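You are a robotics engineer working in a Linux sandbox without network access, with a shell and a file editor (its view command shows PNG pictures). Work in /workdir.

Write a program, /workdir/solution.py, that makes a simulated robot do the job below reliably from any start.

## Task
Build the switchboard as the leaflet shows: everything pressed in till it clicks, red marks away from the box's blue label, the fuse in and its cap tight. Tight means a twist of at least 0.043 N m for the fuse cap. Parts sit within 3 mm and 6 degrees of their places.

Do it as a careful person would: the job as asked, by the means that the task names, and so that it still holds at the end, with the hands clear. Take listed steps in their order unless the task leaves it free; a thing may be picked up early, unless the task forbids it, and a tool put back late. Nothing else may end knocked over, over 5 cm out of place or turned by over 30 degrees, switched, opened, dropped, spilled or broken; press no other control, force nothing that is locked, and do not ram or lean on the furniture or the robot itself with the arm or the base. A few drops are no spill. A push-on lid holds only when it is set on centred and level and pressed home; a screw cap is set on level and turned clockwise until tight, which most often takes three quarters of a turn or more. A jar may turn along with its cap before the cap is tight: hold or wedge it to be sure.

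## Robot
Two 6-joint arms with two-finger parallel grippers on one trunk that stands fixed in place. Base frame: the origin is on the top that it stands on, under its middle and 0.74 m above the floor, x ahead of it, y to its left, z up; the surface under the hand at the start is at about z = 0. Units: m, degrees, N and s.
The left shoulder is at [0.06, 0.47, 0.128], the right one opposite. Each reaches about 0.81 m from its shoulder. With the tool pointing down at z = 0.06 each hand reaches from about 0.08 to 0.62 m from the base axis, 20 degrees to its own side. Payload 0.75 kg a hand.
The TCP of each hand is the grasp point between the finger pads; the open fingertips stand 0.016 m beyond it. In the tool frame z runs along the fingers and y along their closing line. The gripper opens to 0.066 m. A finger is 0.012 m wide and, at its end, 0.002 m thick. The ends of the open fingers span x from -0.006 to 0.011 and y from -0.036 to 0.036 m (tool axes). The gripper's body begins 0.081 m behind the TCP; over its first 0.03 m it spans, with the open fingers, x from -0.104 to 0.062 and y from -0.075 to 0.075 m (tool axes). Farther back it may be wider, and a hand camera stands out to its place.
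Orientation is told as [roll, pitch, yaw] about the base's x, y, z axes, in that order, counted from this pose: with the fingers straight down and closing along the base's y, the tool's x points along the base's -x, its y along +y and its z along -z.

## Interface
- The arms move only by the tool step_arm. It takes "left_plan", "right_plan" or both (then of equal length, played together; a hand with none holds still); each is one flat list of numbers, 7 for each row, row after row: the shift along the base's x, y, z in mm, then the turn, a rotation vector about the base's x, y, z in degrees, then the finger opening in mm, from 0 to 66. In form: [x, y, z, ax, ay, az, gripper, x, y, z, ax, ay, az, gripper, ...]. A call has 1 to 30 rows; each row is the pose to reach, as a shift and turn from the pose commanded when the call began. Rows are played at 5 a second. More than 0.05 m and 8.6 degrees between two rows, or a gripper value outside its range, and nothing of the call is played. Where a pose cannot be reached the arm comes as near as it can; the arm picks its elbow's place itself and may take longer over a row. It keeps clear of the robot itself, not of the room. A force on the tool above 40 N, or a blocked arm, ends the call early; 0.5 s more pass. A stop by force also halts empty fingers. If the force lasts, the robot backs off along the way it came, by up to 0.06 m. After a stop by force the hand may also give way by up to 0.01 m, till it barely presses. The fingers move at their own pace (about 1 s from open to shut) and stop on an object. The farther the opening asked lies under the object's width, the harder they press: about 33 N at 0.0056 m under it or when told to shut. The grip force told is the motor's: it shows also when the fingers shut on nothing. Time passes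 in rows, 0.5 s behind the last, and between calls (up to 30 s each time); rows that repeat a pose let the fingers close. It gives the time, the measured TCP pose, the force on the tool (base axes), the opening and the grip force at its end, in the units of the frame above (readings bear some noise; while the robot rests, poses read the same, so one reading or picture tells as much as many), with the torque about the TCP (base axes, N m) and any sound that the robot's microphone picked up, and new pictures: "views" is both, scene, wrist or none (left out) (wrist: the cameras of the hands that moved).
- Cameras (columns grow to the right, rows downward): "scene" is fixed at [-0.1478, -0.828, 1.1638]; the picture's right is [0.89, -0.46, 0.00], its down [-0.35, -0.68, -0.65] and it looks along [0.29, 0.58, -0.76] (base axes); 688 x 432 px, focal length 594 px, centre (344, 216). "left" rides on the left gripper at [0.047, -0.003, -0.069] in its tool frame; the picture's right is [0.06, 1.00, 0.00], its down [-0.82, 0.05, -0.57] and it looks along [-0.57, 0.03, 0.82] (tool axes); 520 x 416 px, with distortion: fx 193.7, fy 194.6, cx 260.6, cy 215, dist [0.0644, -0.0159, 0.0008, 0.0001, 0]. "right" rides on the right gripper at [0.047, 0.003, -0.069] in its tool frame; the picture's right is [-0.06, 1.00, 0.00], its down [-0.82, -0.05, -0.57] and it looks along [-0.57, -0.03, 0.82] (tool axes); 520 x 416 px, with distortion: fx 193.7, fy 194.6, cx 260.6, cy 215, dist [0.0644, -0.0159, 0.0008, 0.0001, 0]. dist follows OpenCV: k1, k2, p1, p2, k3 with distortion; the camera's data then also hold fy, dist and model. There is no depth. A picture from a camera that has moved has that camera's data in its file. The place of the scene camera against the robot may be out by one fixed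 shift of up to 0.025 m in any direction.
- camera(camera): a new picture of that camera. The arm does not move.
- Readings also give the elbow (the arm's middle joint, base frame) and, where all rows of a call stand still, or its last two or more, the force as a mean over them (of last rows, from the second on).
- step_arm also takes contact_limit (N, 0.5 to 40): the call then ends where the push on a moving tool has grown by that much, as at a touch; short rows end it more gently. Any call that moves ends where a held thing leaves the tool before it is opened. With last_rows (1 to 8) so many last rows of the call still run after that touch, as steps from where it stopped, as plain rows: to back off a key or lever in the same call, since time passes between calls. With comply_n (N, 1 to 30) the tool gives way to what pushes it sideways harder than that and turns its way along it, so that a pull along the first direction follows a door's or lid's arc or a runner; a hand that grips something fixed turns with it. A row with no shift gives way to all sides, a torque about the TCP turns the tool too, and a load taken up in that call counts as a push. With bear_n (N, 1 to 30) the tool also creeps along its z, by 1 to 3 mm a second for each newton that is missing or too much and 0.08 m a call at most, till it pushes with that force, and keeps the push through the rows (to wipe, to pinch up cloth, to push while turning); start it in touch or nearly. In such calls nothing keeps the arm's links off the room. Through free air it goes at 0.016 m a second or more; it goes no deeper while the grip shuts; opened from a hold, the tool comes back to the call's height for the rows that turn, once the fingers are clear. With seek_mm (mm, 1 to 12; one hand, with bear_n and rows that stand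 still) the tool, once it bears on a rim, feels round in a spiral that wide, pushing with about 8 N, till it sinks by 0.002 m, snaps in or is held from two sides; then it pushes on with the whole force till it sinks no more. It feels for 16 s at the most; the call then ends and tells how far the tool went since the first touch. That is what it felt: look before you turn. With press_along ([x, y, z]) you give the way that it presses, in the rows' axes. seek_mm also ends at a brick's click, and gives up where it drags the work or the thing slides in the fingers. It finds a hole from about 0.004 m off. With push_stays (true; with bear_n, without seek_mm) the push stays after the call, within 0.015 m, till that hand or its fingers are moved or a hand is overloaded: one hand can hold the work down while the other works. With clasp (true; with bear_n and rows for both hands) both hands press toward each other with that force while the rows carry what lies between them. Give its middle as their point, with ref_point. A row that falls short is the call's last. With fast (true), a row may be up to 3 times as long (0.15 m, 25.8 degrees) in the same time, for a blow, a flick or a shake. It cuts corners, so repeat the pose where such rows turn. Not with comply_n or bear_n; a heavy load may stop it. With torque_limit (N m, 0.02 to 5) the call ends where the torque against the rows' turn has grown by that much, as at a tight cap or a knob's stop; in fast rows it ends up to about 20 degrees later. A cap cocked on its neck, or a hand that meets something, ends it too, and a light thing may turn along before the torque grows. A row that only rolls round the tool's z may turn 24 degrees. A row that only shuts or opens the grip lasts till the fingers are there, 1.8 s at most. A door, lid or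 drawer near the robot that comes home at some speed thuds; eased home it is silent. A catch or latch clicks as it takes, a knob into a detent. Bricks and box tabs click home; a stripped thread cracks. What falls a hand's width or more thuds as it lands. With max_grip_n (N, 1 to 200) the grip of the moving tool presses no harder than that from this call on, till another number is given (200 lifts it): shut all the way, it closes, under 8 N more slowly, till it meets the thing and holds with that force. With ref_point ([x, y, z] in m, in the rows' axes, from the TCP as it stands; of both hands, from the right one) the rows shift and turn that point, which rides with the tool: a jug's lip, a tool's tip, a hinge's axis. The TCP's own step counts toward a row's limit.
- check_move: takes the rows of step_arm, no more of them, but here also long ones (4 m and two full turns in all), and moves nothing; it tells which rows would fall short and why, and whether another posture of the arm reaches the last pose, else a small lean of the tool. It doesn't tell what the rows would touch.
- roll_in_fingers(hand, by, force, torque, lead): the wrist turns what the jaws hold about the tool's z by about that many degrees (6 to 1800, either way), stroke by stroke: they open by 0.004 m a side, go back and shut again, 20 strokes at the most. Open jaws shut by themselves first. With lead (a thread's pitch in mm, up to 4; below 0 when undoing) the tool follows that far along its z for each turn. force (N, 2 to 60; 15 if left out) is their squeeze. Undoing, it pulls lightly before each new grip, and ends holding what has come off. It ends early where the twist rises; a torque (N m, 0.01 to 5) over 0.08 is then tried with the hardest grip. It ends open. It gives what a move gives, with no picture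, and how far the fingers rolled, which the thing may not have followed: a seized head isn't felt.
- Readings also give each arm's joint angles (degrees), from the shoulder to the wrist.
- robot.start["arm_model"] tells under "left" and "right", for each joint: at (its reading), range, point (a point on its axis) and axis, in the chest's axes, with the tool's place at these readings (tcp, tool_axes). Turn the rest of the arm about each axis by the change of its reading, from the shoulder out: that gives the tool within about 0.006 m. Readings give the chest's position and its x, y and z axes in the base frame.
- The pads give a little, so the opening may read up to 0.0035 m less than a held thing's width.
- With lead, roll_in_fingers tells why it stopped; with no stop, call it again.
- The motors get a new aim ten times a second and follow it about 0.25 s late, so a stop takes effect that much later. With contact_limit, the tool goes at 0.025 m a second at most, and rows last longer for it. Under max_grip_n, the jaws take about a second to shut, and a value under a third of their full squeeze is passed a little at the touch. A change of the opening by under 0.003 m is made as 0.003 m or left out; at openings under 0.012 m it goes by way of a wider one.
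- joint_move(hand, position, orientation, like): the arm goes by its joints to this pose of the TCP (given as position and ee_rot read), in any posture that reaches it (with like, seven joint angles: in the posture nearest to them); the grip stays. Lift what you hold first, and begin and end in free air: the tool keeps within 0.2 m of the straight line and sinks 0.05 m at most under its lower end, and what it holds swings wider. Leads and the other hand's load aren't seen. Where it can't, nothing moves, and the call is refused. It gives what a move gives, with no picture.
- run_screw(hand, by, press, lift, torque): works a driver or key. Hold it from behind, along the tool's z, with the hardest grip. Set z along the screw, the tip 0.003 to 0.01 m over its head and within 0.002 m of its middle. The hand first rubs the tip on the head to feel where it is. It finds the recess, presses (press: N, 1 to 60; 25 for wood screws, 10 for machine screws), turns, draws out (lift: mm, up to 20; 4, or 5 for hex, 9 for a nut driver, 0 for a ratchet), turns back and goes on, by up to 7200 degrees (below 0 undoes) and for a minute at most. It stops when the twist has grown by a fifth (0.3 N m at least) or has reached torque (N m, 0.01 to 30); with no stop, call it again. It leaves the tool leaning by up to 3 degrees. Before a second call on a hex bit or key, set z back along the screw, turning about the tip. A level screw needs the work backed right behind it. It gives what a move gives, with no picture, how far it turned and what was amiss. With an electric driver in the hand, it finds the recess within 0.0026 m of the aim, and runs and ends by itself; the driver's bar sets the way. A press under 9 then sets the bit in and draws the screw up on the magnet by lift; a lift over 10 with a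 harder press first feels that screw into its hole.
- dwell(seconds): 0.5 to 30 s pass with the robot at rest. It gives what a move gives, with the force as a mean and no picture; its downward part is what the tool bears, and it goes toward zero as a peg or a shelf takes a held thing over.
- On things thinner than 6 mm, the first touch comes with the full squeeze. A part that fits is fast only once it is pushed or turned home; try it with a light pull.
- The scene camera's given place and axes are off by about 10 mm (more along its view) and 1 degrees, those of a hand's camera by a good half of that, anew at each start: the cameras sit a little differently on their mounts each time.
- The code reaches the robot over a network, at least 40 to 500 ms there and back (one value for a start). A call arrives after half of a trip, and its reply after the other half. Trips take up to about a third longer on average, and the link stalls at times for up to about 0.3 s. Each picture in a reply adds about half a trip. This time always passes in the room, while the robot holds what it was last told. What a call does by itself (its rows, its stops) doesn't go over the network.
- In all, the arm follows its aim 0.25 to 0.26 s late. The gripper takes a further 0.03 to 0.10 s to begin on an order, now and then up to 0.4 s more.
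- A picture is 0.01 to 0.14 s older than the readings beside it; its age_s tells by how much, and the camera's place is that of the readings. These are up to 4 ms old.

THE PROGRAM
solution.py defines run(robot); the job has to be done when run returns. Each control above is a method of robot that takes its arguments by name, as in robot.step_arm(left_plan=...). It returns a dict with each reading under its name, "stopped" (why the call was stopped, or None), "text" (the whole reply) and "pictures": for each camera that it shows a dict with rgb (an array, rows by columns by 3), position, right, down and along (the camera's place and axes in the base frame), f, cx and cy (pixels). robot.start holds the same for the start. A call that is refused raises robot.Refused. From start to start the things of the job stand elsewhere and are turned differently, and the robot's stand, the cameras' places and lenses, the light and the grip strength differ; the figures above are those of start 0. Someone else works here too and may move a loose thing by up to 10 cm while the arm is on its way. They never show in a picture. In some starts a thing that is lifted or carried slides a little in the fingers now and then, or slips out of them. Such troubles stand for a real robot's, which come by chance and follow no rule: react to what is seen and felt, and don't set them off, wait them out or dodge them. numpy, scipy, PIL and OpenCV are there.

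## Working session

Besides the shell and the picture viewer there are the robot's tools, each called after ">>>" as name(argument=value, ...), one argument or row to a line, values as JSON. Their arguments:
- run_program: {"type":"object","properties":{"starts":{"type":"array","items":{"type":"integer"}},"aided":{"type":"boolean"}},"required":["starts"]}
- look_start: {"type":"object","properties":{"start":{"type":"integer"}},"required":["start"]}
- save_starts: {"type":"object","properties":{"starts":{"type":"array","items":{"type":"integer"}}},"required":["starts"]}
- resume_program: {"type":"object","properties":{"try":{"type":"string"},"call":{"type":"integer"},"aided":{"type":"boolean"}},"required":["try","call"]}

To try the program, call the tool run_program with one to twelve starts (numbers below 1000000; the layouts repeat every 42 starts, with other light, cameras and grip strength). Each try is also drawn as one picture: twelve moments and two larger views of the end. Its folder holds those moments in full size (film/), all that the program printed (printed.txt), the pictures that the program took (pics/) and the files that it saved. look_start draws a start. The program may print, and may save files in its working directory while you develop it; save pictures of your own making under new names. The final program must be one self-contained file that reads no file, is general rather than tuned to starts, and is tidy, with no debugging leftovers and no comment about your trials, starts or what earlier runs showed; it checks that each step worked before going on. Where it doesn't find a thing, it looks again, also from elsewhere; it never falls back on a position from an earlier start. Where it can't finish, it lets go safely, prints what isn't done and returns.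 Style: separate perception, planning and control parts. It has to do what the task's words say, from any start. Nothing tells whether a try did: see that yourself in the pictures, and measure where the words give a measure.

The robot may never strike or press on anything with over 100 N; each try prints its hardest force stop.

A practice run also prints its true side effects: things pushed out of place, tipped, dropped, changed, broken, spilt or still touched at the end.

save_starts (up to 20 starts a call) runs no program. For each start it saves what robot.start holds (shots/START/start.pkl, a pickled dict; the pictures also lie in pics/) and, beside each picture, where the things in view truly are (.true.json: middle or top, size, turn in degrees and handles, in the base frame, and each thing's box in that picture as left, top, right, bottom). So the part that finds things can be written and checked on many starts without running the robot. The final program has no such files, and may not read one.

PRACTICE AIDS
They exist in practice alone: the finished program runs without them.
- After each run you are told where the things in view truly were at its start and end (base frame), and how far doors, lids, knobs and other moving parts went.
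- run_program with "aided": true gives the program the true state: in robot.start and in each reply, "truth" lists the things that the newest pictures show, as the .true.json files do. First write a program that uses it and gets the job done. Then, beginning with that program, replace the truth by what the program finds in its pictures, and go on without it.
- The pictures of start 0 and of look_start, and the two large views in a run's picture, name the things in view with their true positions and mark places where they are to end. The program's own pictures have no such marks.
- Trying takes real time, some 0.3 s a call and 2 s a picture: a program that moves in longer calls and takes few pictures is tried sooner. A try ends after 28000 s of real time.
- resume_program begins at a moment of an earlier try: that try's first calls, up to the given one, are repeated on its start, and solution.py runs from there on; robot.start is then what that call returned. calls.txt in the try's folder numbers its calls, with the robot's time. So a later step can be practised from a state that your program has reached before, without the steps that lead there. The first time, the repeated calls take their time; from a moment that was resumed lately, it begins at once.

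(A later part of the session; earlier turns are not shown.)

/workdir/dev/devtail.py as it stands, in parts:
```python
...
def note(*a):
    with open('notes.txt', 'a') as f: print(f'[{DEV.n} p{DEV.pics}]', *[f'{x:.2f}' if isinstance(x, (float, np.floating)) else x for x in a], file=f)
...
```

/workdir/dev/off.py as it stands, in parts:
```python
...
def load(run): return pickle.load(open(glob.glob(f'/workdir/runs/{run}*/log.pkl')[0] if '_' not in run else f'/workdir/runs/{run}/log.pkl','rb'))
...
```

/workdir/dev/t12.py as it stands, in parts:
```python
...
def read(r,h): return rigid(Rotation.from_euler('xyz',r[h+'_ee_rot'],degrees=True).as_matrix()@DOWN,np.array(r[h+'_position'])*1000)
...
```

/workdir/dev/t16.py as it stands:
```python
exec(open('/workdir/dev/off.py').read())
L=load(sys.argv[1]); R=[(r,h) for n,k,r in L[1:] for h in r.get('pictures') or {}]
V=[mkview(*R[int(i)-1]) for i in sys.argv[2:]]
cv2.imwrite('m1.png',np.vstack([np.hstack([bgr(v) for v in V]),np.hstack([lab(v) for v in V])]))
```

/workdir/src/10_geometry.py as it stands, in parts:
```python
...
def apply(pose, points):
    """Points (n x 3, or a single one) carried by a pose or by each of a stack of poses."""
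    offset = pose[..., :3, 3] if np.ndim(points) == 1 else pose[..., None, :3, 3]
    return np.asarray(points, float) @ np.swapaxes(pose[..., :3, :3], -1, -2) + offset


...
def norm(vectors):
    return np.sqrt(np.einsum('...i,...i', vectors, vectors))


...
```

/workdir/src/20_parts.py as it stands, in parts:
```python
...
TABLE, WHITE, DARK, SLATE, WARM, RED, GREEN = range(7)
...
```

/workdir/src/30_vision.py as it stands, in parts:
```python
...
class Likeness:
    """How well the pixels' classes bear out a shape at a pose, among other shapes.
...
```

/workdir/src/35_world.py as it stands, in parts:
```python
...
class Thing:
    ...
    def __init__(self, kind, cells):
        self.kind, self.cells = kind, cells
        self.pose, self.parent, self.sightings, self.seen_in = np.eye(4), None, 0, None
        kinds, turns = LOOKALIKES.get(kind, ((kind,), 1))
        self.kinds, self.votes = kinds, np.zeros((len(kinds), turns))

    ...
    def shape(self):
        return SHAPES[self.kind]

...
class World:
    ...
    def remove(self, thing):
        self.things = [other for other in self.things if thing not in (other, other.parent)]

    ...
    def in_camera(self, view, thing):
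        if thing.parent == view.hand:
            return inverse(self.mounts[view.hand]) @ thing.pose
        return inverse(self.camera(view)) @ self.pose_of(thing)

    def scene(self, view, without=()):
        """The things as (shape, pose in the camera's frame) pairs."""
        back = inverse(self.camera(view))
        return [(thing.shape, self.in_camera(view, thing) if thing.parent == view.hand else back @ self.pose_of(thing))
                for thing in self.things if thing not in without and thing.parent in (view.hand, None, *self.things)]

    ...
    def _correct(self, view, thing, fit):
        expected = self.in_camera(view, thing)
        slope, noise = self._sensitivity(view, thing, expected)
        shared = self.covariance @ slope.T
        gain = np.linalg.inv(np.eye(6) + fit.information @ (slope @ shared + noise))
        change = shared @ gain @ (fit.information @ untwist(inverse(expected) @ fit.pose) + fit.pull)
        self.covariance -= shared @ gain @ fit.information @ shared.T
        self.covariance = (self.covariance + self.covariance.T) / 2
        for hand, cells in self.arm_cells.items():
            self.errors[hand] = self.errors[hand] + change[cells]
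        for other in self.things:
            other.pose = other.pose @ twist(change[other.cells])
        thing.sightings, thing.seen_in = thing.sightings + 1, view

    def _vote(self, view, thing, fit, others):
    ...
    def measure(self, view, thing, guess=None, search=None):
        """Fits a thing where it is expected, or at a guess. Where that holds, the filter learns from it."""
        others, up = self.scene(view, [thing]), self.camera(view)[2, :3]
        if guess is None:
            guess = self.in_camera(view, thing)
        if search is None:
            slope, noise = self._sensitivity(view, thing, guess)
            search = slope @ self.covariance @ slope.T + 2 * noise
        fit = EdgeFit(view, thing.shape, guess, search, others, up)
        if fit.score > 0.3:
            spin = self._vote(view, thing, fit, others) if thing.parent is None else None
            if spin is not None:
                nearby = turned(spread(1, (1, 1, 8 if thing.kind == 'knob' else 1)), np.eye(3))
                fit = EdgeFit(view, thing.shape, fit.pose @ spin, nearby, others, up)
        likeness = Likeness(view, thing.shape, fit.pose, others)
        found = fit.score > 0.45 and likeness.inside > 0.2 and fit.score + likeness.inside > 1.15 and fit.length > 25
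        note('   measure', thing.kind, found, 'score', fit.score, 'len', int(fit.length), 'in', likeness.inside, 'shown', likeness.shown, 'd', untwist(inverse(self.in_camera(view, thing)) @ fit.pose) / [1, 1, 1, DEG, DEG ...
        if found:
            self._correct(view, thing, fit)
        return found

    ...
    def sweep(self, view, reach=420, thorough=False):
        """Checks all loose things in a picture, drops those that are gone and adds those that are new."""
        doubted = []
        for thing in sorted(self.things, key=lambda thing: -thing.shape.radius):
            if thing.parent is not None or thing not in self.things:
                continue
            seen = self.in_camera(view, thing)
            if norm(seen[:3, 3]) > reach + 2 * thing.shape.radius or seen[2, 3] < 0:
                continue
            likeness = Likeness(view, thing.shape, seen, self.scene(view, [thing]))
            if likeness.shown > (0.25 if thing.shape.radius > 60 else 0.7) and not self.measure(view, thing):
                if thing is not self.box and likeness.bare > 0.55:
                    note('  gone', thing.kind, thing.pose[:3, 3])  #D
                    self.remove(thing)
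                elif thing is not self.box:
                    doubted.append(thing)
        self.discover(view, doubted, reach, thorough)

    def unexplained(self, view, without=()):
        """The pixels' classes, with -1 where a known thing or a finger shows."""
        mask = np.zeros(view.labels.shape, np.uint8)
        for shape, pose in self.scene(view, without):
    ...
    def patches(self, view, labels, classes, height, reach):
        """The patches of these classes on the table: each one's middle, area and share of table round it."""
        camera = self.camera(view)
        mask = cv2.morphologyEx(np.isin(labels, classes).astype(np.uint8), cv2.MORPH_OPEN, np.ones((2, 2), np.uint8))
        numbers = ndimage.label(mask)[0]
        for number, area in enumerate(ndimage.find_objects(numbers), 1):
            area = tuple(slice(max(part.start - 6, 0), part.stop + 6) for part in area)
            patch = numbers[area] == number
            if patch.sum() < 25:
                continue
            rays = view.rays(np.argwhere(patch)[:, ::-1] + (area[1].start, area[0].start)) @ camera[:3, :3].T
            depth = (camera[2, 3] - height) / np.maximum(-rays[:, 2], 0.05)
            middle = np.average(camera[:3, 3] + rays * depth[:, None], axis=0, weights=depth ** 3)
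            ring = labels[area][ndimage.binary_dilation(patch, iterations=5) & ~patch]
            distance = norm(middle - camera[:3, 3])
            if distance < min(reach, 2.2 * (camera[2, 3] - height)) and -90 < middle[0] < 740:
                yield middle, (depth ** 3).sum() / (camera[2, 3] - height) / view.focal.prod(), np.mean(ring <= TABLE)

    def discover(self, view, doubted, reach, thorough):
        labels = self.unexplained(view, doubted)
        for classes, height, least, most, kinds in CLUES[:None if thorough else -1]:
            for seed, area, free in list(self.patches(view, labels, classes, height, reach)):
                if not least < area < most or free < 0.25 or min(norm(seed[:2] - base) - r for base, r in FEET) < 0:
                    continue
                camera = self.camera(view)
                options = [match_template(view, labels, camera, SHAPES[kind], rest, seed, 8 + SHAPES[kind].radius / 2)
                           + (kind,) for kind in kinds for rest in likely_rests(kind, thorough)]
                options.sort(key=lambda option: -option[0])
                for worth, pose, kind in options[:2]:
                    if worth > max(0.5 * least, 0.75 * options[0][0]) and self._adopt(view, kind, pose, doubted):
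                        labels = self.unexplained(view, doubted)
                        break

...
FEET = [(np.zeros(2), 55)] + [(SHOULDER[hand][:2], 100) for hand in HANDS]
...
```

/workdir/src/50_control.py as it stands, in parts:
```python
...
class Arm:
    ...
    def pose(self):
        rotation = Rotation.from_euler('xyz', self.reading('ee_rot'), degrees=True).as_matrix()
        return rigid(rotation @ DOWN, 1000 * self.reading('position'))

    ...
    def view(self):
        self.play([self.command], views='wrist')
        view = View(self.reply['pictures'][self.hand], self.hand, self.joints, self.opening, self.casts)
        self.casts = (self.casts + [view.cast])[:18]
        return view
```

```bash
cd /workdir; tail -n +151 runs/019_start3/notes.txt | cut -c1-220; echo; tail -n +30 runs/019_start5/notes.txt | cut -c1-200; cat runs/019_start3/printed.txt | tail -20
```

```text
[372 p91]   box crept [ 0.01 -0.   -0.    0.    0.    0.06]
[372 p91]   seated [-0.27 -0.28  0.31  0.36  0.44  0.11]
[374 p91]   plan pilot light 19.34 [('l', 0, 40, 4.4), ('l', 4, 45, 2.5), ('r', 4, 0, 0.0), ('r', 1, 0, 0.4)] 16 4
[377 p92]   take pilot light 16 True [-0.04  0.22  0.02 -0.09  0.12 -0.01]
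[379 p93]    measure pilot light False score 0.72 len 535 in 0.22 shown 1.00 d [ 0.2   0.14 -0.74 -0.04  0.13  0.07]
[379 p93]   take pilot light 0 False [-0.01  0.23  0.04 -0.09  0.12 -0.01]
[381 p93]   grip [ 1.07 -0.66 -0.05] opening 43.80 45.00
[383 p94]    measure pilot light False score 0.80 len 398 in 0.35 shown 0.84 d [-0.09 -0.04 -0.57  0.24  0.14 -0.1 ]
[383 p94]   held [ 0.67  0.14  0.33  0.12 -0.13  0.27]
[385 p94]   plan pilot light 9.05 [('l', 5, 45, 2.7), ('r', 5, 0, 0.0), ('r', 1, 0, 0.3)] 15 3
[391 p95]   set down [-0.04 -1.53 -0.32 -0.69 -0.13  0.06]
[394 p96]    check [122.36  61.95  35.98] right hand would fall short: row 17, 18 (row 17: the arm would meet the other arm; short by 0.027 m and 0.0 degrees; no clear posture reaches the last pose from here; it does wit
[394 p96]   plan pilot light 6.34 [('r', 0, 0, 0.0), ('r', 1, 0, 0.3)] 2 2
[398 p97]   take pilot light 16 True [ 0.28  0.23 -0.09  0.03 -0.12  0.11]
[400 p98]   take pilot light 0 True [ 0.24  0.25 -0.15  0.04 -0.13  0.11]
[404 p98]   grip [ 0.52 -1.31  0.64] opening 43.80 45.00
[406 p99]   held [ 0.22  0.    1.17  0.27 -0.12  0.02]
[406 p99]   plan pilot light 0.11 [('r', 1, 0, 0.1)] 1 1
[411 p101]   align [-0.18  0.64  0.27  0.04 -0.78  0.08] True True
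[417 p101]    borne 1.03 [-0.8 -0.9  7. ]
[419 p101]   let go at [  -0.25    0.57   12.84   -0.14    0.21 -179.98]
[421 p102]    measure pilot light False score 0.40 len 330 in 0.59 shown 0.90 d [-0.46  0.1   1.78 -0.93 -0.57 -1.72]
[421 p102]   rest False [  0.    0.    1.2  -0.    0.  180. ]
[425 p102]    borne 10.21 [ 0.1 -0.3  6.4]
[427 p102]    bear 8 [1.6 0.5 9.3] [ 3.32 -0.83  6.2 ]
[428 p102]    bear 14 [ 1.8  1.  14.8] [ 3.72 -0.82  4.71]
[429 p102]     heard heard: snap
[429 p102]    bear 19 [ 2.3  4.4 12.9] [ 3.63 -0.94 -0.9 ]
[433 p103]   box crept [ 0.48 -0.56 -0.    0.    0.    0.26]
[433 p103]   seated [  -0.04   -0.25   -1.12   -1.78    0.22 -179.97]
[436 p104]   inspect switch 14.55 22.80
[438 p105]   inspect switch 30.95 25.26
[440 p106]   inspect switch 49.62 36.99
[442 p106]   plan switch 24.97 [('l', 0, 9, 0.5), ('l', 13, 9, 0.5), ('l', 13, 32, 0.5), ('l', 4, 52, 1.5), ('r', 4, 0, 0.0), ('r', 1, 0, 0.0)] 27 6
[444 p107]   take switch 16 True [ 0.03 -0.09 -0.02 -0.07 -0.03 -0.02]
[446 p108]   take switch 0 True [ 0.06 -0.15 -0.07 -0.16 -0.05  0.01]
[449 p108]   grip [0.94 0.42 1.02] opening 32.40 34.00
[451 p109]   held [ 0.16  0.05  1.13  0.04 -0.28 -0.35]
[453 p109]   plan switch 14.08 [('l', 19, 9, 0.0), ('l', 19, 32, 0.5), ('l', 5, 52, 1.5), ('r', 5, 0, 0.0), ('r', 1, 0, 0.0)] 26 5
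[459 p110]   set down [ 0.04 -0.55 -0.5   0.05 -0.13  0.27]
[463 p111]    check [122.42  61.4   36.  ] right hand would fall short: row 15, 16, 17 (row 15: the arm would meet the other arm; short by 0.077 m and 0.0 degrees; another posture of the arm reaches the last pose)
[463 p111]   plan switch 14.04 [('l', 0, 32, 0.5), ('l', 4, 52, 1.5), ('r', 4, 0, 0.0), ('r', 1, 0, 0.0)] 13 4
[465 p112]   take switch 16 True [ 0.06  0.02 -0.07  0.01 -0.12  0.02]
[467 p113]   take switch 0 True [ 0.09  0.01 -0.11  0.04 -0.35  0.01]
[470 p113]   grip [ 0.5  -0.49 -0.89] opening 43.80 45.00
[472 p114]   held [ 0.4   0.24  0.    0.58  1.24 -0.2 ]
[474 p114]    check [122.42  61.4   36.  ] right hand would fall short: row 13, 14, 15, 16, 17 (row 13: the arm would meet the other arm; short by 0.057 m and 2.0 degrees; no clear posture reaches the last pose from here
[474 p114]   plan switch 7.79 [('l', 5, 53, 1.8), ('r', 5, 0, 0.0), ('r', 1, 0, 0.0)] 7 3
[479 p115]   set down [-0.92 -1.21  1.56 -0.44  0.19  0.06]
[482 p116]    check [122.64  59.27  35.87] right hand would fall short: row 16, 17 (row 16: the arm would meet the other arm; short by 0.031 m and 0.0 degrees; no clear posture reaches the last pose from here; it does wi
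[482 p116]   plan switch 6.00 [('r', 0, 0, 0.0), ('r', 1, 0, 0.0)] 2 2
[487 p117]   take switch 16 True [ 0.06 -0.17 -0.02 -0.02 -0.15 -0.12]
[489 p118]   take switch 0 True [ 0.14 -0.26 -0.04 -0.06 -0.26 -0.07]
[492 p118]   grip [ 0.17 -0.3  -0.16] opening 43.80 45.00
[494 p119]   held [ 0.37  0.06 -0.34  0.31 -0.53 -0.02]
[494 p119]   plan switch 0.18 [('r', 1, 0, 0.2)] 1 1
[499 p121]   align [-1.9   2.24 -0.72  0.46  4.06  0.05] True True
[501 p122]   align [-0.48 -0.61 -1.6   0.11  1.37 -0.33] True False
[504 p123]   align [-0.96  0.56  0.28  0.16  0.99 -0.01] True False
[512 p123]    borne 9.94 [-0.6  0.2  8.3]
[514 p123]   let go at [-1.66 -0.39 14.95  0.23  0.2   0.32]
[516 p124]   rest True [-0.19 -0.39 14.43  0.52 -0.81 -0.13]
[522 p124]    borne 3.52 [-0.3 -1.   4.5]
[524 p124]    bear 8 [1.  0.3 4.4] [-0.83 -1.69 -4.29]
[525 p124]    bear 14 [-0.2 -0.7 11. ] [-0.35 -1.31 -8.71]
[526 p124]     heard heard: snap
[526 p124]    bear 19 [ 0.7  2.3 11.4] [  0.24  -1.8  -14.39]
[530 p125]    measure switch False score 0.43 len 288 in 0.81 shown 0.95 d [ 0.52 -0.95 -5.93  0.56  0.43  0.48]
[530 p125]   box crept [ 0.35  0.09 -0.    0.    0.    0.  ]
[530 p125]   seated [-0.19 -0.4  14.44  0.52 -0.81 -0.13]
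[532 p125]   plan bell push 24.18 [('r', 0, 12, 2.9), ('r', 13, 12, 0.1), ('l', 13, 32, 0.5), ('l', 4, 52, 1.5), ('r', 4, 7, 0.0), ('r', 1, 7, 1.1)] 30 6
[536 p126]   take bell push 16 True [-0.    0.02 -0.01 -0.02 -0.07  0.01]
[538 p127]   take bell push 0 True [-0.01  0.02  0.03 -0.01 -0.08  0.02]
[542 p127]   grip [ 0.49  0.06 -1.31] opening 43.80 45.00
[544 p128]   held [ 0.62  0.21 -1.38  1.89 -3.31  1.11]
[546 p128]   plan bell push 17.02 [('r', 19, 15, 1.8), ('l', 19, 32, 0.5), ('l', 5, 52, 1.5), ('r', 5, 7, 0.0), ('r', 1, 7, 1.1)] 31 5
[551 p129]   set down [ 0.82  0.41  0.21 -0.06 -0.02 -0.37]
[554 p130]    check [125.05  62.92  34.5 ] left hand would fall short: row 17, 18, 19, 20, 21, 22, 23 (row 17: the arm would meet the other arm; short by 0.025 m and 7.0 degrees; no clear posture reaches the last pose fr
[555 p130]   plan bell push 15.22 [('l', 0, 32, 0.5), ('l', 4, 52, 1.5), ('r', 4, 7, 0.0), ('r', 1, 7, 1.1)] 10 4
[559 p131]   take bell push 16 True [-0.02  0.01  0.04 -0.06 -0.09  0.  ]
[561 p132]   take bell push 0 True [-0.04  0.07  0.05 -0.13 -0.17  0.05]
[564 p132]   grip [0.   0.77 0.16] opening 43.80 45.00
[566 p133]   held [ 0.23  0.05  0.79 -0.11  1.14  0.05]
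[568 p133]   plan bell push 8.87 [('l', 5, 53, 1.7), ('r', 5, 7, 0.0), ('r', 1, 7, 1.1)] 9 3
[574 p134]   set down [ 0.44 -0.28  1.61 -0.12 -0.08  0.21]
[577 p135]    check [123.92  61.76  35.48] right hand would fall short: row 16, 17 (row 16: the arm would meet the other arm; short by 0.047 m and 0.0 degrees; no clear posture reaches the last pose from here; it does wi
[577 p135]   plan bell push 7.17 [('r', 0, 7, 0.0), ('r', 1, 7, 1.1)] 2 2
[582 p136]   take bell push 16 True [-0.04  0.12 -0.02 -0.    0.16  0.14]
[584 p137]   take bell push 0 True [ 0.11  0.16 -0.02  0.    0.06  0.22]
[588 p137]   grip [ 0.41 -0.2   1.49] opening 43.80 45.00
[590 p138]   held [ 0.09 -0.24  2.16 -0.23 -0.07 -0.24]
[590 p138]   plan bell push 0.93 [('r', 1, 7, 0.9)] 1 1
[590 p138]   route [76.0, 78.3, 14.2, 15.2, 186.1, 171.1, 180.5]
[595 p140]   align [ 1.62  0.23 -0.33 -0.08 -0.33 -0.01] True False
[599 p141]   align [ 0.38  0.75  0.49  0.15 -0.72 -0.15] True False
[602 p141]    borne 8.71 [-1.6 -2.   8.5]
[603 p141] TROUBLE the bell push did not go into its slot
[604 p141]   plan bell push 0.93 [('r', 1, 9, 0.9)] 1 1
[604 p141]   route [13.5, 27.7, 13.8, 14.0, 14.2, 14.2, 15.5]
[608 p143]   align [-0.7   1.21  1.23  0.11 -0.33  0.08] True False
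[610 p144]   align [-0.6  -0.26  0.6   0.51 -2.95  0.35] True False
[612 p145]   align [-0.73 -0.62  0.4   0.05 -0.33  0.01] True False
[617 p145]    borne 4.52 [-0.8 -2.9  8.2]
[618 p145] TROUBLE the bell push did not go into its slot
[619 p145]   plan bell push 1.80 [('r', 1, 13, 1.1)] 1 1
[619 p145]   route [9.8, 20.3, 9.9, 10.1, 10.2, 10.4, 10.8]
[623 p147]   align [ 0.32 -0.27 -0.11 -0.18  0.28 -0.  ] True False
[627 p147]    borne 5.37 [-0.3 -1.9  7.9]
[628 p147] TROUBLE the bell push did not go into its slot
[629 p147]   plan bell push 1.71 [('r', 1, 13, 1.0)] 1 1
[629 p147]   route [9.8, 20.2, 9.9, 10.1, 10.2, 10.4, 10.8]
[633 p149]   align [ 1.33 -1.91 -0.55 -0.09  0.16  0.01] True False
[636 p150]   align [ 0.26 -0.56  0.27 -0.05  0.38 -0.03] True False
[641 p150]    borne 4.91 [-3.3 -3.   7.8]
[642 p150] TROUBLE the bell push did not go into its slot
[643 p150]   plan bell push 1.63 [('r', 1, 12, 0.9)] 1 1
[643 p150]   route [9.8, 20.2, 9.9, 10.1, 10.2, 10.4, 10.9]
[647 p152]   align [ 2.16 -1.6  -1.52  0.02 -0.08 -0.01] True False
[649 p153]   align [-0.73 -0.23 -1.83 -0.17  0.16  0.01] True False
[653 p153]    borne 5.25 [-2.1 -3.   7.2]
[654 p153] TROUBLE the bell push did not go into its slot
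[655 p153] CRASH Traceback (most recent call last):
  File "solution.py", line 1884, in run
    try: _run(Tap(robot))
         ~~~~^^^^^^^^^^^^
  File "solution.py", line 1835, in run
    job.persist(job.fit_module, number)
    ~~~~~~~~~~~^^^^^^^^^^^^^^^^^^^^^^^^
  File "solution.py", line 1827, in persist
    raise Trouble('gave up')
solmod.Trouble: gave up

[655 p153] cpu 82.00

[68 p32]   adopt? frame True [438. 261.   5.] score 0.98 in 0.96 around 0.95 shown 0.80 0
[68 p32]    measure fuse cap False score 0.27 len 78 in 0.87 shown 1.00 d [ 0.33  0.96 -0.07 -0.5   0.11 -0.04]
[68 p32]   adopt? knob True [219.  -9.   8.] score 0.96 in 0.87 around 0.97 shown 1.00 1
[68 p32] CHECKPOINT survey call 68
[68 p32]   plan switch 14.50 [('l', 0, 32, 0.5), ('l', 18, 52, 1.5), ('l', 18, 0, 0.0), ('l', 1, 0, 0.5)] 14 4
[71 p33]   take switch 16 True [ 0.05  0.01 -0.43 -0.05 -0.18 -0.01]
[73 p34]   take switch 0 True [ 0.06  0.02 -0.45 -0.12 -0.39 -0.05]
[76 p34]   grip [ 0.57  0.65 -0.26] opening 43.70 45.00
[78 p35]   held [ 1.16  0.01  0.16 -0.25  0.58  0.29]
[78 p35]   plan switch 8.03 [('l', 26, 53, 1.5), ('l', 26, 0, 0.0), ('l', 1, 0, 0.5)] 13 3
[85 p36]   set down [ 0.18 -0.88 -0.46 -0.38 -0.22 -0.03]
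[87 p37]   plan switch 6.50 [('l', 0, 0, 0.0), ('l', 1, 0, 0.5)] 2 2
[90 p38]   take switch 16 True [ 0.01  0.15  0.01 -0.01 -0.26 -0.12]
[92 p39]   take switch 0 True [-0.02  0.16  0.01 -0.06 -0.29 -0.05]
[94 p39]   grip [ 0.27 -0.22  0.19] opening 43.70 45.00
[96 p40]   held [ 0.39  0.07  0.38  0.06  0.25 -0.31]
[96 p40]   plan switch 0.54 [('l', 1, 0, 0.5)] 1 1
[100 p42]   align [ 0.91 -0.12 -1.25  0.14 -0.94  0.03] True True
[105 p42]    borne 1.83 [ 1.4 -1.2  7.6]
[107 p42]   let go at [-0.31  1.19 13.73  0.08  0.05  0.1 ]
[109 p43]    measure switch False score 0.33 len 403 in 0.86 shown 0.95 d [ 0.72 -0.38  5.38  1.12  0.7  -1.79]
[109 p43]   rest False [ 0.  -0.   1.2  0.   0.   0. ]
[114 p43]    borne 14.93 [-0.3  1.7  5.3]
[116 p43]    bear 8 [ 1.3 -1.3 10.9] [ 1.2  -0.32 11.9 ]
[117 p43]    bear 14 [-1.3  1.5 15.3] [ 1.2  -0.32 11.8 ]
[118 p43]    bear 19 [-2.5  0.9 18.3] [ 1.19 -0.32 11.58]
[119 p43]    bear 24 [ 2.4 -2.1 22.4] [ 1.49 -0.02 11.18]
[120 p43]    bear 28 [ 3.8 -4.3 18.6] [-0.24 -1.37  5.26]
[121 p43]     heard heard: snap
[121 p43]    bear 32 [ 2.2 -3.3 28.6] [-0.13 -1.3  -0.85]
[125 p44]   box crept [ 1.9  -1.69  0.    0.   -0.    0.24]
[125 p44]   seated [-0.    0.02  0.86  0.06  0.05  0.2 ]
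[126 p44]   plan socket 8.91 [('r', 0, 15, 0.1), ('r', 1, 14, 2.8)] 2 2
[129 p45]   take socket 16 True [ 0.31  0.08  0.   -0.03  0.01 -0.01]
[131 p46]   take socket 0 True [ 0.19  0.23 -0.01 -0.02 -0.01 -0.05]
[133 p46]   grip [ 0.02 -0.24 -0.11] opening 43.70 45.00
[135 p47]   held [ 0.39  0.07  0.04  0.46 -0.32  0.13]
[135 p47]   plan socket 3.05 [('r', 1, 15, 2.4)] 1 1
[139 p49]   align [ 0.41  0.47 -4.15  0.22 -0.19  0.19] True True
[145 p49]   let go at [ 0.34  0.08  8.05  0.02 -0.11  0.35]
[147 p50]   rest True [ 0.05  0.08  0.98  0.08  0.26 -0.25]
[156 p50]    bear 8 [0.5 1.1 9.3] [0.99 0.96 0.55]
[157 p50]    bear 14 [-0.4 -0.5 12.4] [0.79 0.86 0.14]
[158 p50]     heard heard: snap
[158 p50]    bear 19 [ 3.2  5.2 16.4] [ 0.69  0.46 -0.36]
[162 p51]   box crept [-0.25 -0.01  0.   -0.   -0.    0.06]
[162 p51]   seated [-0.04  0.01  0.45  0.27  0.12 -0.07]
[165 p52]   inspect switch 549.77 197.22
[165 p52]   plan switch 15.95 [('l', 0, 32, 2.4), ('l', 4, 52, 1.5), ('l', 4, 0, 0.0), ('l', 1, 0, 0.0)] 14 4
[169 p53]   take switch 16 True [-0.01 -0.02  0.07  0.13 -0.09  0.  ]
[171 p54]   take switch 0 True [ 0.   -0.03  0.03  0.2  -0.26  0.01]
[174 p54]   grip [-0.43  0.63 -0.42] opening 43.70 45.00
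[176 p55]   held [-2.17  0.33  0.47  0.94  1.16  0.05]
[176 p55]   plan switch 8.09 [('l', 5, 53, 2.1), ('l', 5, 0, 0.0), ('l', 1, 0, 0.0)] 13 3
[182 p56]   set down [-0.46  0.58  0.83 -0.09  0.07  0.04]
[184 p57]   plan switch 6.00 [('l', 0, 0, 0.0), ('l', 1, 0, 0.0)] 2 2
[187 p58]   take switch 16 True [ 0.18  0.13 -0.01 -0.05 -0.16 -0.05]
[189 p59]   take switch 0 True [ 0.22  0.12 -0.01 -0.14 -0.24  0.06]
[191 p59]   grip [ 0.79  0.51 -0.09] opening 43.70 45.00
[193 p60]   held [0.44 0.13 0.38 0.12 0.45 0.08]
[193 p60]   plan switch 0.00 [('l', 1, 0, 0.0)] 1 1
[197 p62]   align [ 1.98 -0.64 -1.58 -0.2  -1.48 -0.05] True True
[200 p63]   align [-0.01 -0.74  0.3  -0.14 -0.53  0.06] True True
[204 p63]    borne 7.35 [-1.4  3.4  6.6]
[205 p63] TROUBLE the switch did not go into its slot
[206 p63]   plan switch 0.09 [('l', 1, 2, 0.1)] 1 1
[210 p65]   align [ 1.11  0.05  1.13 -0.05 -0.12 -0.07] True True
[212 p66]   align [ 0.85  0.16 -0.64 -0.12 -0.24 -0.09] True True
[216 p66]    borne 7.31 [-1.2  1.9  9.5]
[217 p66] TROUBLE the switch did not go into its slot
[218 p66]   plan switch 0.12 [('l', 1, 2, 0.1)] 1 1
[222 p68]   align [-0.28  0.22  1.41 -0.03 -0.02  0.14] True True
[228 p68]    borne 1.01 [-0.1 -0.8  7.2]
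[230 p68]   let go at [ 0.63  0.43 12.81  0.17 -0.02  0.08]
[232 p69]   rest True [-0.26 -0.66 10.9   1.32 -0.23 -0.8 ]
[239 p69]    borne 1.82 [ 1.1 -1.9  4.8]
[241 p69]    bear 8 [ 0.9 -0.9  8.4] [ 0.14 -0.2  -3.9 ]
[242 p69]    bear 14 [ 0.5 -1.5 13.2] [ 0.64  0.09 -5.3 ]
[243 p69]    bear 19 [ 3.9 -4.7 13.4] [ 0.83 -0.34 -9.92]
[244 p69]     heard heard: snap
[244 p69]    bear 24 [ 1.7 -2.  20.4] [  1.34  -1.05 -11.29]
[248 p70]   box crept [ 0.16 -0.47  0.    0.    0.    0.01]
[248 p70]   seated [-0.18 -1.    7.25  2.03 -0.11 -0.17]
[248 p70] TROUBLE no socket found
[249 p70] TROUBLE no socket found
[250 p70] TROUBLE no socket found
[251 p70] TROUBLE no socket found
[252 p70] TROUBLE no socket found
[253 p70] CRASH Traceback (most recent call last):
  File "solution.py", line 1884, in run
    try: _run(Tap(robot))
         ~~~~^^^^^^^^^^^^
  File "solution.py", line 1835, in run
    job.persist(job.fit_module, number)
    ~~~~~~~~~~~^^^^^^^^^^^^^^^^^^^^^^^^
  File "solution.py", line 1827, in persist
    raise Trouble('gave up')
solmod.Trouble: gave up

[253 p70] cpu 40.97
Traceback (most recent call last):
  File "solution.py", line 1884, in run
    try: _run(Tap(robot))
         ~~~~^^^^^^^^^^^^
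  File "solution.py", line 1835, in run
    job.persist(job.fit_module, number)
    ~~~~~~~~~~~^^^^^^^^^^^^^^^^^^^^^^^^
  File "solution.py", line 1827, in persist
    raise Trouble('gave up')
solmod.Trouble: gave up
```

```bash
cd /workdir/dev; python t16.py 019_start3 140 141 142; cat mont.py; ls ../runs/019_start3 ../shots/3 ../shots/3/pics
```

```text
import cv2,numpy as np,sys
def mont(files,cols,out,scale=1.0,labels=None):
    ims=[cv2.imread(f) if isinstance(f,str) else f for f in files]
    ims=[cv2.resize(i,None,fx=scale,fy=scale,interpolation=cv2.INTER_AREA if scale<1 else cv2.INTER_CUBIC) for i in ims]
    h=max(i.shape[0] for i in ims);w=max(i.shape[1] for i in ims)
    rows=(len(ims)+cols-1)//cols
    M=np.zeros((rows*h,cols*w,3),np.uint8)
    for k,i in enumerate(ims):
        if labels: 
            i=i.copy(); cv2.putText(i,str(labels[k]),(4,16),0,0.5,(0,255,255),1)
        M[k//cols*h:k//cols*h+i.shape[0],k%cols*w:k%cols*w+i.shape[1]]=i
    cv2.imwrite(out,M)
../runs/019_start3:
calls.txt
cp_survey.pkl
film
film.png
log.pkl
notes.txt
pics
printed.txt
solution.py

../shots/3:
pics
start.pkl

../shots/3/pics:
000_left.json
000_left.png
000_left.true.json
000_right.json
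000_right.png
000_right.true.json
000_scene.json
000_scene.png
000_scene.true.json
```

View /workdir/dev/m1.png

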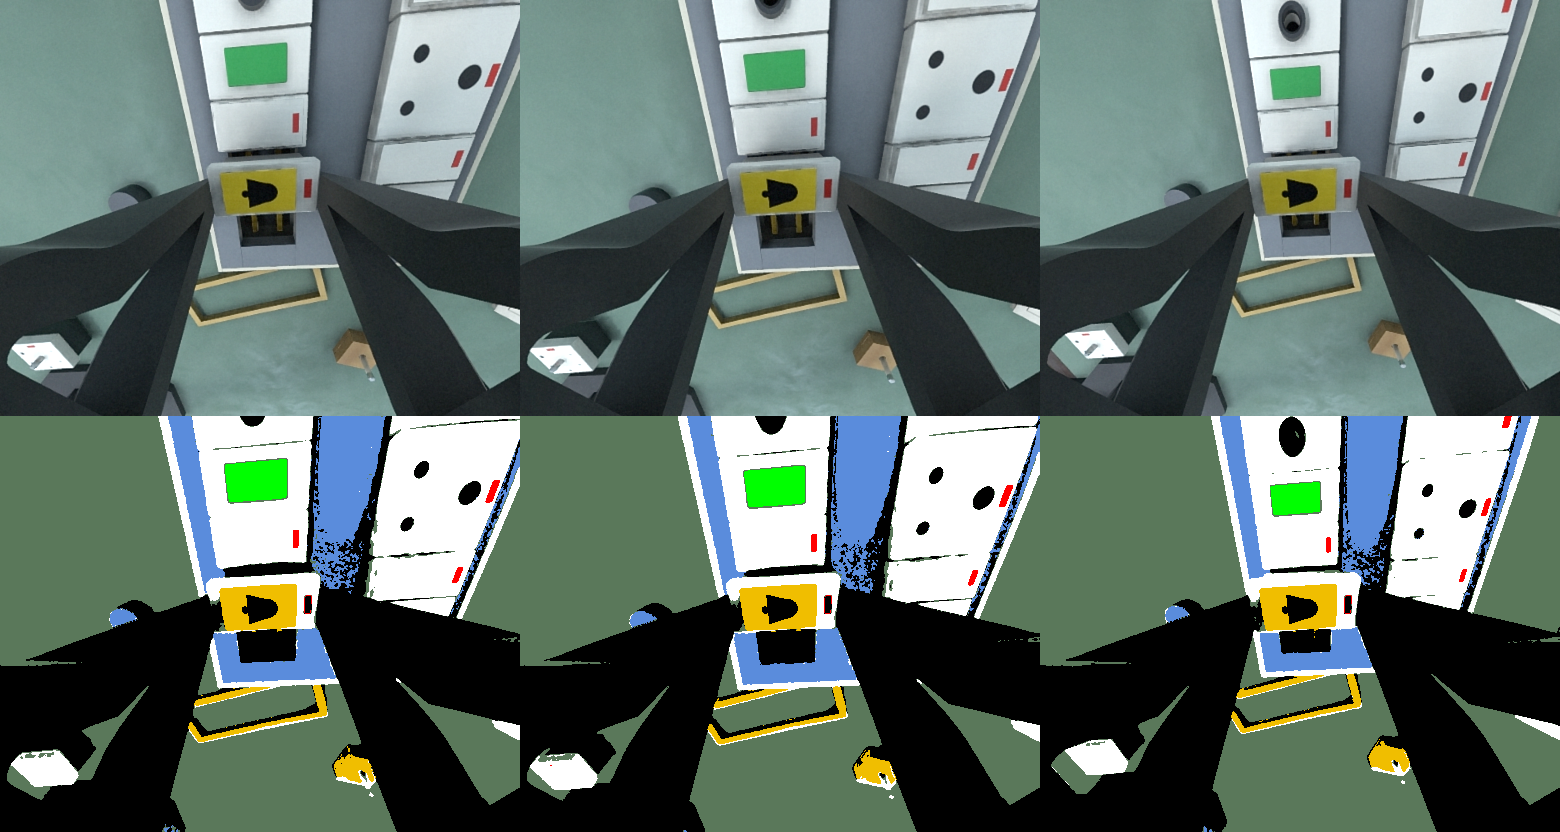

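```bash
cd /workdir/dev; head -31 ../runs/019_start5/notes.txt | grep -v fix_box | cut -c1-200; python t16.py 019_start3 93 94 104; cat t13.py; python -c "
import pickle;L=pickle.load(open('layouts.pkl','rb'));print(type(L)); print(L[5] if not isinstance(L,dict) else L.get(5))" | cut -c1-1500
```

```text
[6 p3] left mount [-0.07  3.36 -3.18  0.24  0.5   0.27] 0.97
[13 p6] right mount [ 1.45  2.02 -1.78 -0.   -0.11  0.54] 0.97
[68 p32]   adopt? socket True [  60. -310.   16.] score 0.93 in 0.95 around 0.75 shown 1.00 0
[68 p32]   adopt? fuse holder True [ 152. -234.   18.] score 0.63 in 0.84 around 1.00 shown 0.90 0
[68 p32]   adopt? block True [ 351. -296.    8.] score 0.76 in 0.89 around 0.97 shown 1.00 0
[68 p32]   adopt? fuse holder True [ 172. -223.   18.] score 0.77 in 0.84 around 0.98 shown 0.85 0
[68 p32]   adopt? socket True [ 256. -184.   15.] score 0.62 in 0.93 around 0.99 shown 1.00 0
[68 p32]   adopt? fuse holder True [122.  40.  10.] score 0.95 in 0.70 around 1.00 shown 1.00 0
[68 p32]   adopt? fuse cap True [217. -12.   9.] score 0.54 in 0.88 around 1.00 shown 1.00 0
[68 p32]   adopt? frame True [ 411. -159.    5.] score 0.99 in 0.95 around 0.98 shown 1.00 0
[68 p32]   adopt? fuse cap True [235. -57.   9.] score 0.74 in 0.77 around 1.00 shown 1.00 0
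[68 p32]   adopt? fuse holder True [179. 125.  11.] score 0.94 in 0.89 around 0.99 shown 1.00 0
[68 p32]   adopt? fuse holder True [ 70. 315.  11.] score 0.75 in 0.83 around 0.89 shown 1.00 0
[68 p32]   adopt? fuse holder True [316. 394.  11.] score 0.80 in 0.78 around 1.00 shown 1.00 0
[68 p32]   adopt? fuse holder True [295. 268.  11.] score 0.62 in 0.79 around 0.93 shown 1.00 0
[68 p32]    measure fuse cap False score 0.41 len 31 in 0.75 shown 1.00 d [-2.92  4.7   6.26 -0.61 -0.37  0.01]
[68 p32]   adopt? fuse holder True [377. 405.  10.] score 0.88 in 0.72 around 0.94 shown 1.00 0
[68 p32]   adopt? frame True [438. 261.   5.] score 0.98 in 0.96 around 0.95 shown 0.80 0
[68 p32]    measure fuse cap False score 0.27 len 78 in 0.87 shown 1.00 d [ 0.33  0.96 -0.07 -0.5   0.11 -0.04]
exec(open('/workdir/dev/off.py').read())
VERBOSE=len(sys.argv)==2
_n=note
if not VERBOSE: note=lambda *a:0
for run in sys.argv[1:]:
    L=load(run); V=views(L); w=World(); t0=time.time()
    for h in HANDS: w.mounts[h]=find_mount([v for v in V[:6] if v.hand==h])[0]
    S=V[6:]; ok=learn_world(w,S); t1=time.time()
    for k,v in enumerate(S): note('view',k); w.sweep(v)
    print(run,ok,'t',round(t1-t0,1),round(time.time()-t1,1),'n',len(w.things)); T=alltruth(L); o=[]
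    for t in w.things:
        c=apply(t.pose,t.shape.middle); k,cc,tt=min(T,key=lambda u:norm(u[1]-c)+5*(u[0]=='fuse'))
        dy=(heading(t.pose[:,1])/DEG-90-tt['yaw']+180/t.shape.turns)%(360/t.shape.turns)-180/t.shape.turns
        o.append(f"{t.kind[:6]}{'' if k==t.kind else '!='+k} {norm((c-cc)[:2]):.0f}mm {dy:.0f}d n{t.sightings} k{min(t.kind_margin,999):.0f} t{min(t.turn_margin,999) if t.votes.size>1 else 0:.0f}")
    print('   ','; '.join(o))
<class 'dict'>
[{'name': 'switchboard box', 'centre': [0.353, 0.07, 0.02], 'size': [0.176, 0.156, 0.04], 'yaw': 175.0, 'tilt': 0, 'foot_top_z': [0.0, 0.04], 'box': [-11, -2, 158, 152]}, {'name': 'cartridge fuse', 'centre': [0.347, -0.294, 0.021], 'size': [0.006, 0.006, 0.032], 'yaw': -79.0, 'tilt': 0, 'foot_top_z': [0.005, 0.037]}, {'name': 'switch module', 'centre': [0.291, 0.268, 0.011], 'size': [0.022, 0.045, 0.035], 'yaw': 0.0, 'tilt': 85, 'foot_top_z': [-0.002, 0.023], 'box': [217, -1, 261, 39]}, {'name': 'socket module', 'centre': [0.056, -0.309, 0.016], 'size': [0.044, 0.045, 0.031], 'yaw': 53.0, 'tilt': 0, 'foot_top_z': [0.0, 0.031]}, {'name': 'switch module', 'centre': [0.065, 0.314, 0.011], 'size': [0.022, 0.045, 0.035], 'yaw': 156.0, 'tilt': 85, 'foot_top_z': [-0.002, 0.023]}, {'name': 'socket module', 'centre': [0.159, -0.228, 0.016], 'size': [0.044, 0.045, 0.031], 'yaw': -155.0, 'tilt': 0, 'foot_top_z': [0.0, 0.031]}, {'name': 'fuse holder module', 'centre': [0.311, 0.393, 0.011], 'size': [0.022, 0.045, 0.035], 'yaw': -130.0, 'tilt': 85, 'foot_top_z': [-0.002, 0.023], 'box': [319, 21, 368, 79]}, {'name': 'pilot light module', 'centre': [0.117, 0.041, 0.01], 'size': [0.022, 0.045, 0.032], 'yaw': 153.0, 'tilt': 85, 'foot_top_z': [-0.002, 0.023]}, {'name': 'switch module', 'centre': [0.175, 0.126, 0.011], 'size':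 [0.022, 0.045, 0.035], 'yaw': -63.0, 'tilt': 85, 'foot_top_z': [-0.002, 0.023]}, {'name': 'bell push module', 'centre': [0.374, 0.405, 0.01], 'size': [0.022, 0.045, 0.033
```

View /workdir/dev/m1.png

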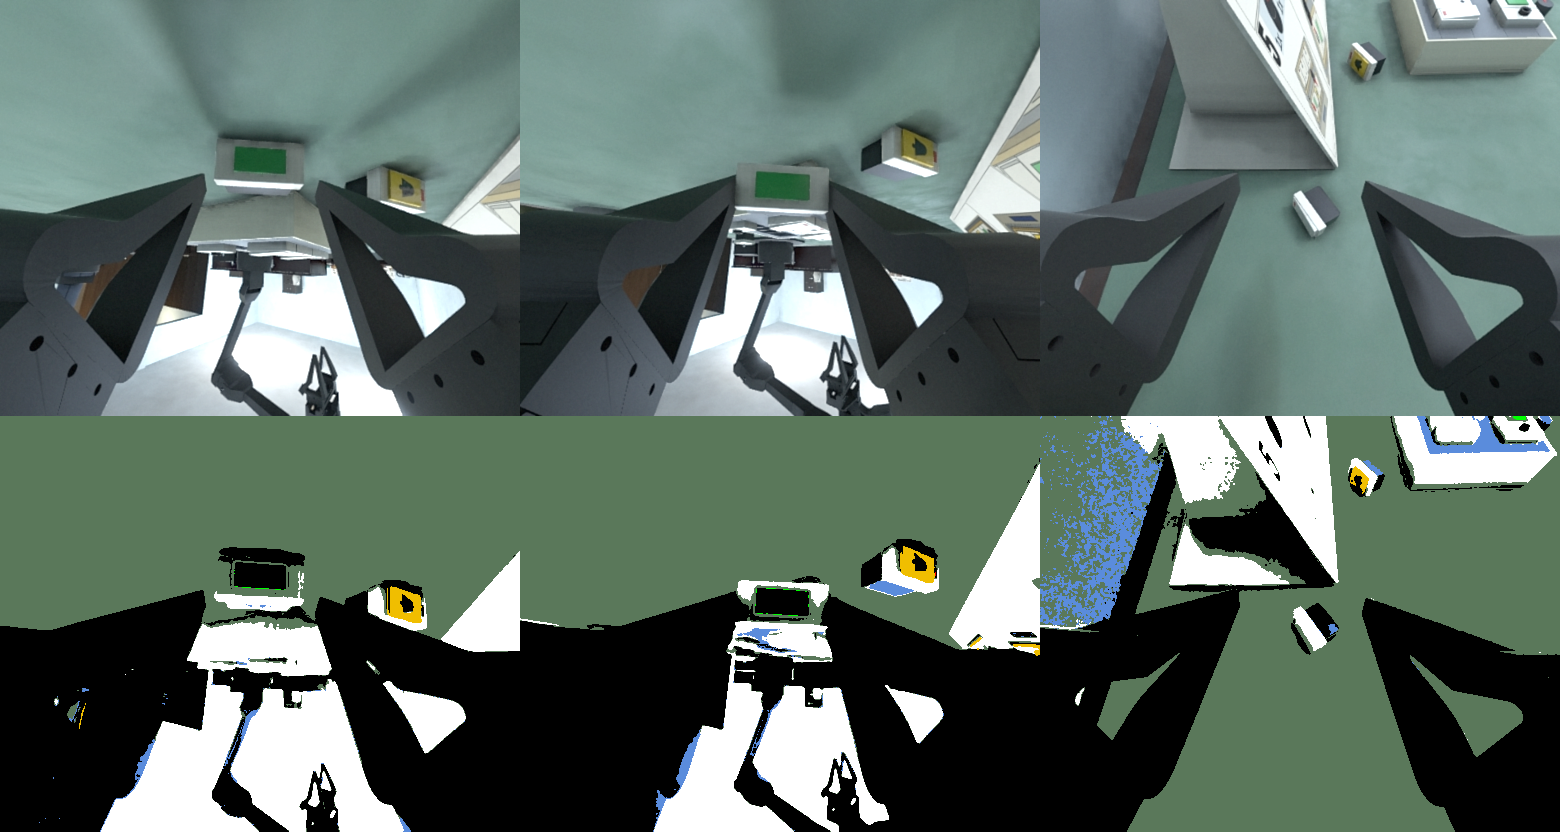

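```bash
cd /workdir; cp -r src dev/src_019; python - <<'E'
import re
def sub(f,a,b,n=1):
    t=open(f).read(); assert t.count(a)>=1,(f,a); open(f,'w').write(t.replace(a,b) if n==0 else t.replace(a,b,n))
W='src/35_world.py'
sub(W,"""        self.pose, self.parent, self.sightings, self.seen_in = np.eye(4), None, 0, None
""","""        self.pose, self.parent, self.seen_in, self.best_fit = np.eye(4), None, None, 0.0
""")
sub(W,"""        thing.sightings, thing.seen_in = thing.sightings + 1, view
""","""        thing.seen_in, thing.best_fit = view, max(thing.best_fit, fit.score)
""")
sub(W,"""        found = fit.score > 0.45 and likeness.inside > 0.2 and fit.score + likeness.inside > 1.15 and fit.length > 25
""","""        found = fit.score > 0.45 and likeness.inside > 0.12 and fit.score + likeness.inside / 2 > 0.8 and fit.length > 25
""")
sub(W,"""        doubted = []
        for thing in sorted(self.things, key=lambda thing: -thing.shape.radius):
            if thing.parent is not None or thing not in self.things:
                continue
            seen = self.in_camera(view, thing)
            if norm(seen[:3, 3]) > reach + 2 * thing.shape.radius or seen[2, 3] < 0:
                continue
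            likeness = Likeness(view, thing.shape, seen, self.scene(view, [thing]))
            if likeness.shown > (0.25 if thing.shape.radius > 60 else 0.7) and not self.measure(view, thing):
                if thing is not self.box and likeness.bare > 0.55:
                    note('  gone', thing.kind, thing.pose[:3, 3])  #D
                    self.remove(thing)
                elif thing is not self.box:
                    doubted.append(thing)
        self.discover(view, doubted, reach, thorough)
""","""        doubted = []
        for thing in sorted(self.things, key=lambda thing: -thing.shape.radius):
            if thing.parent is not None or thing not in self.things:
                continue
            seen = self.in_camera(view, thing)
            if norm(seen[:3, 3]) > reach + 2 * thing.shape.radius or apply(seen, thing.shape.corners)[:, 2].max() < 50:
                continue
            likeness = Likeness(view, thing.shape, seen, self.scene(view, [thing]))
            if likeness.shown < {'box': 0.06, 'frame': 0.25}.get(thing.kind, 0.7) or self.measure(view, thing):
                continue
            if thing is self.box:
                continue
            if likeness.bare > 0.75:
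                note('  gone', thing.kind, thing.pose[:3, 3])  #D
                self.remove(thing)
            else:
                doubted.append(thing)
        self.discover(view, doubted, reach, thorough)
""")
sub(W,"""each one's middle, area and share of table round it.\"\"\"
        camera = self.camera(view)
""","""each one's middle, area, share of table round it, and
        whether it is cut off by a finger or the picture's edge.\"\"\"
        camera, out_of_sight = self.camera(view), np.pad(view.hidden[2:-2, 2:-2], 2, constant_values=True)
""")
sub(W,"""            ring = labels[area][ndimage.binary_dilation(patch, iterations=5) & ~patch]
""","""            ring = labels[area][ndimage.binary_dilation(patch, iterations=5) & ~patch]
            cut = out_of_sight[area][ndimage.binary_dilation(patch, iterations=2)].sum() > 8
""")
sub(W,"""view.focal.prod(), np.mean(ring <= TABLE)
""","""view.focal.prod(), np.mean(ring <= TABLE), cut
""")
sub(W,"""            for seed, area, free in list(self.patches(view, labels, classes, height, reach)):
                if not least < area < most or free < 0.25 or min(norm(seed[:2] - base) - r for base, r in FEET) < 0:
                    continue
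""","""            for seed, area, free, cut in list(self.patches(view, labels, classes, height, reach)):
                if not least < area < most or free < 0.25 or min(norm(seed[:2] - base) - r for base, r in FEET) < 0:
                    continue
                if cut and 'frame' not in kinds:
                    continue
""")
sub('dev/t13.py',"n{t.sightings}","q{t.best_fit:.2f}")
E
cd dev; time python t13.py 019_start5_x 2>/dev/null | tail -1; sed -i 's/V=views(L); w=World()/V=views(L)[:32]; w=World()/' t13.py; time python t13.py 019_start5 019_start3 013_start10 013_start12 013_start18 013_start23 013_start40 014_start8 2>&1 | tail -30
```

```text
019_start5 True t 14.2 6.7 n 15
Traceback (most recent call last):
  File "/workdir/dev/t13.py", line 12, in <module>
    c=apply(t.pose,t.shape.middle); k,cc,tt=min(T,key=lambda u:norm(u[1]-c)+5*(u[0]=='fuse'))
                                            ~~~^^^^^^^^^^^^^^^^^^^^^^^^^^^^^^^^^^^^^^^^^^^^^^
ValueError: min() iterable argument is empty
real	0m0.560s
user	0m0.457s
sys	0m0.072s

real	0m22.552s
user	0m22.280s
sys	0m0.276s
```

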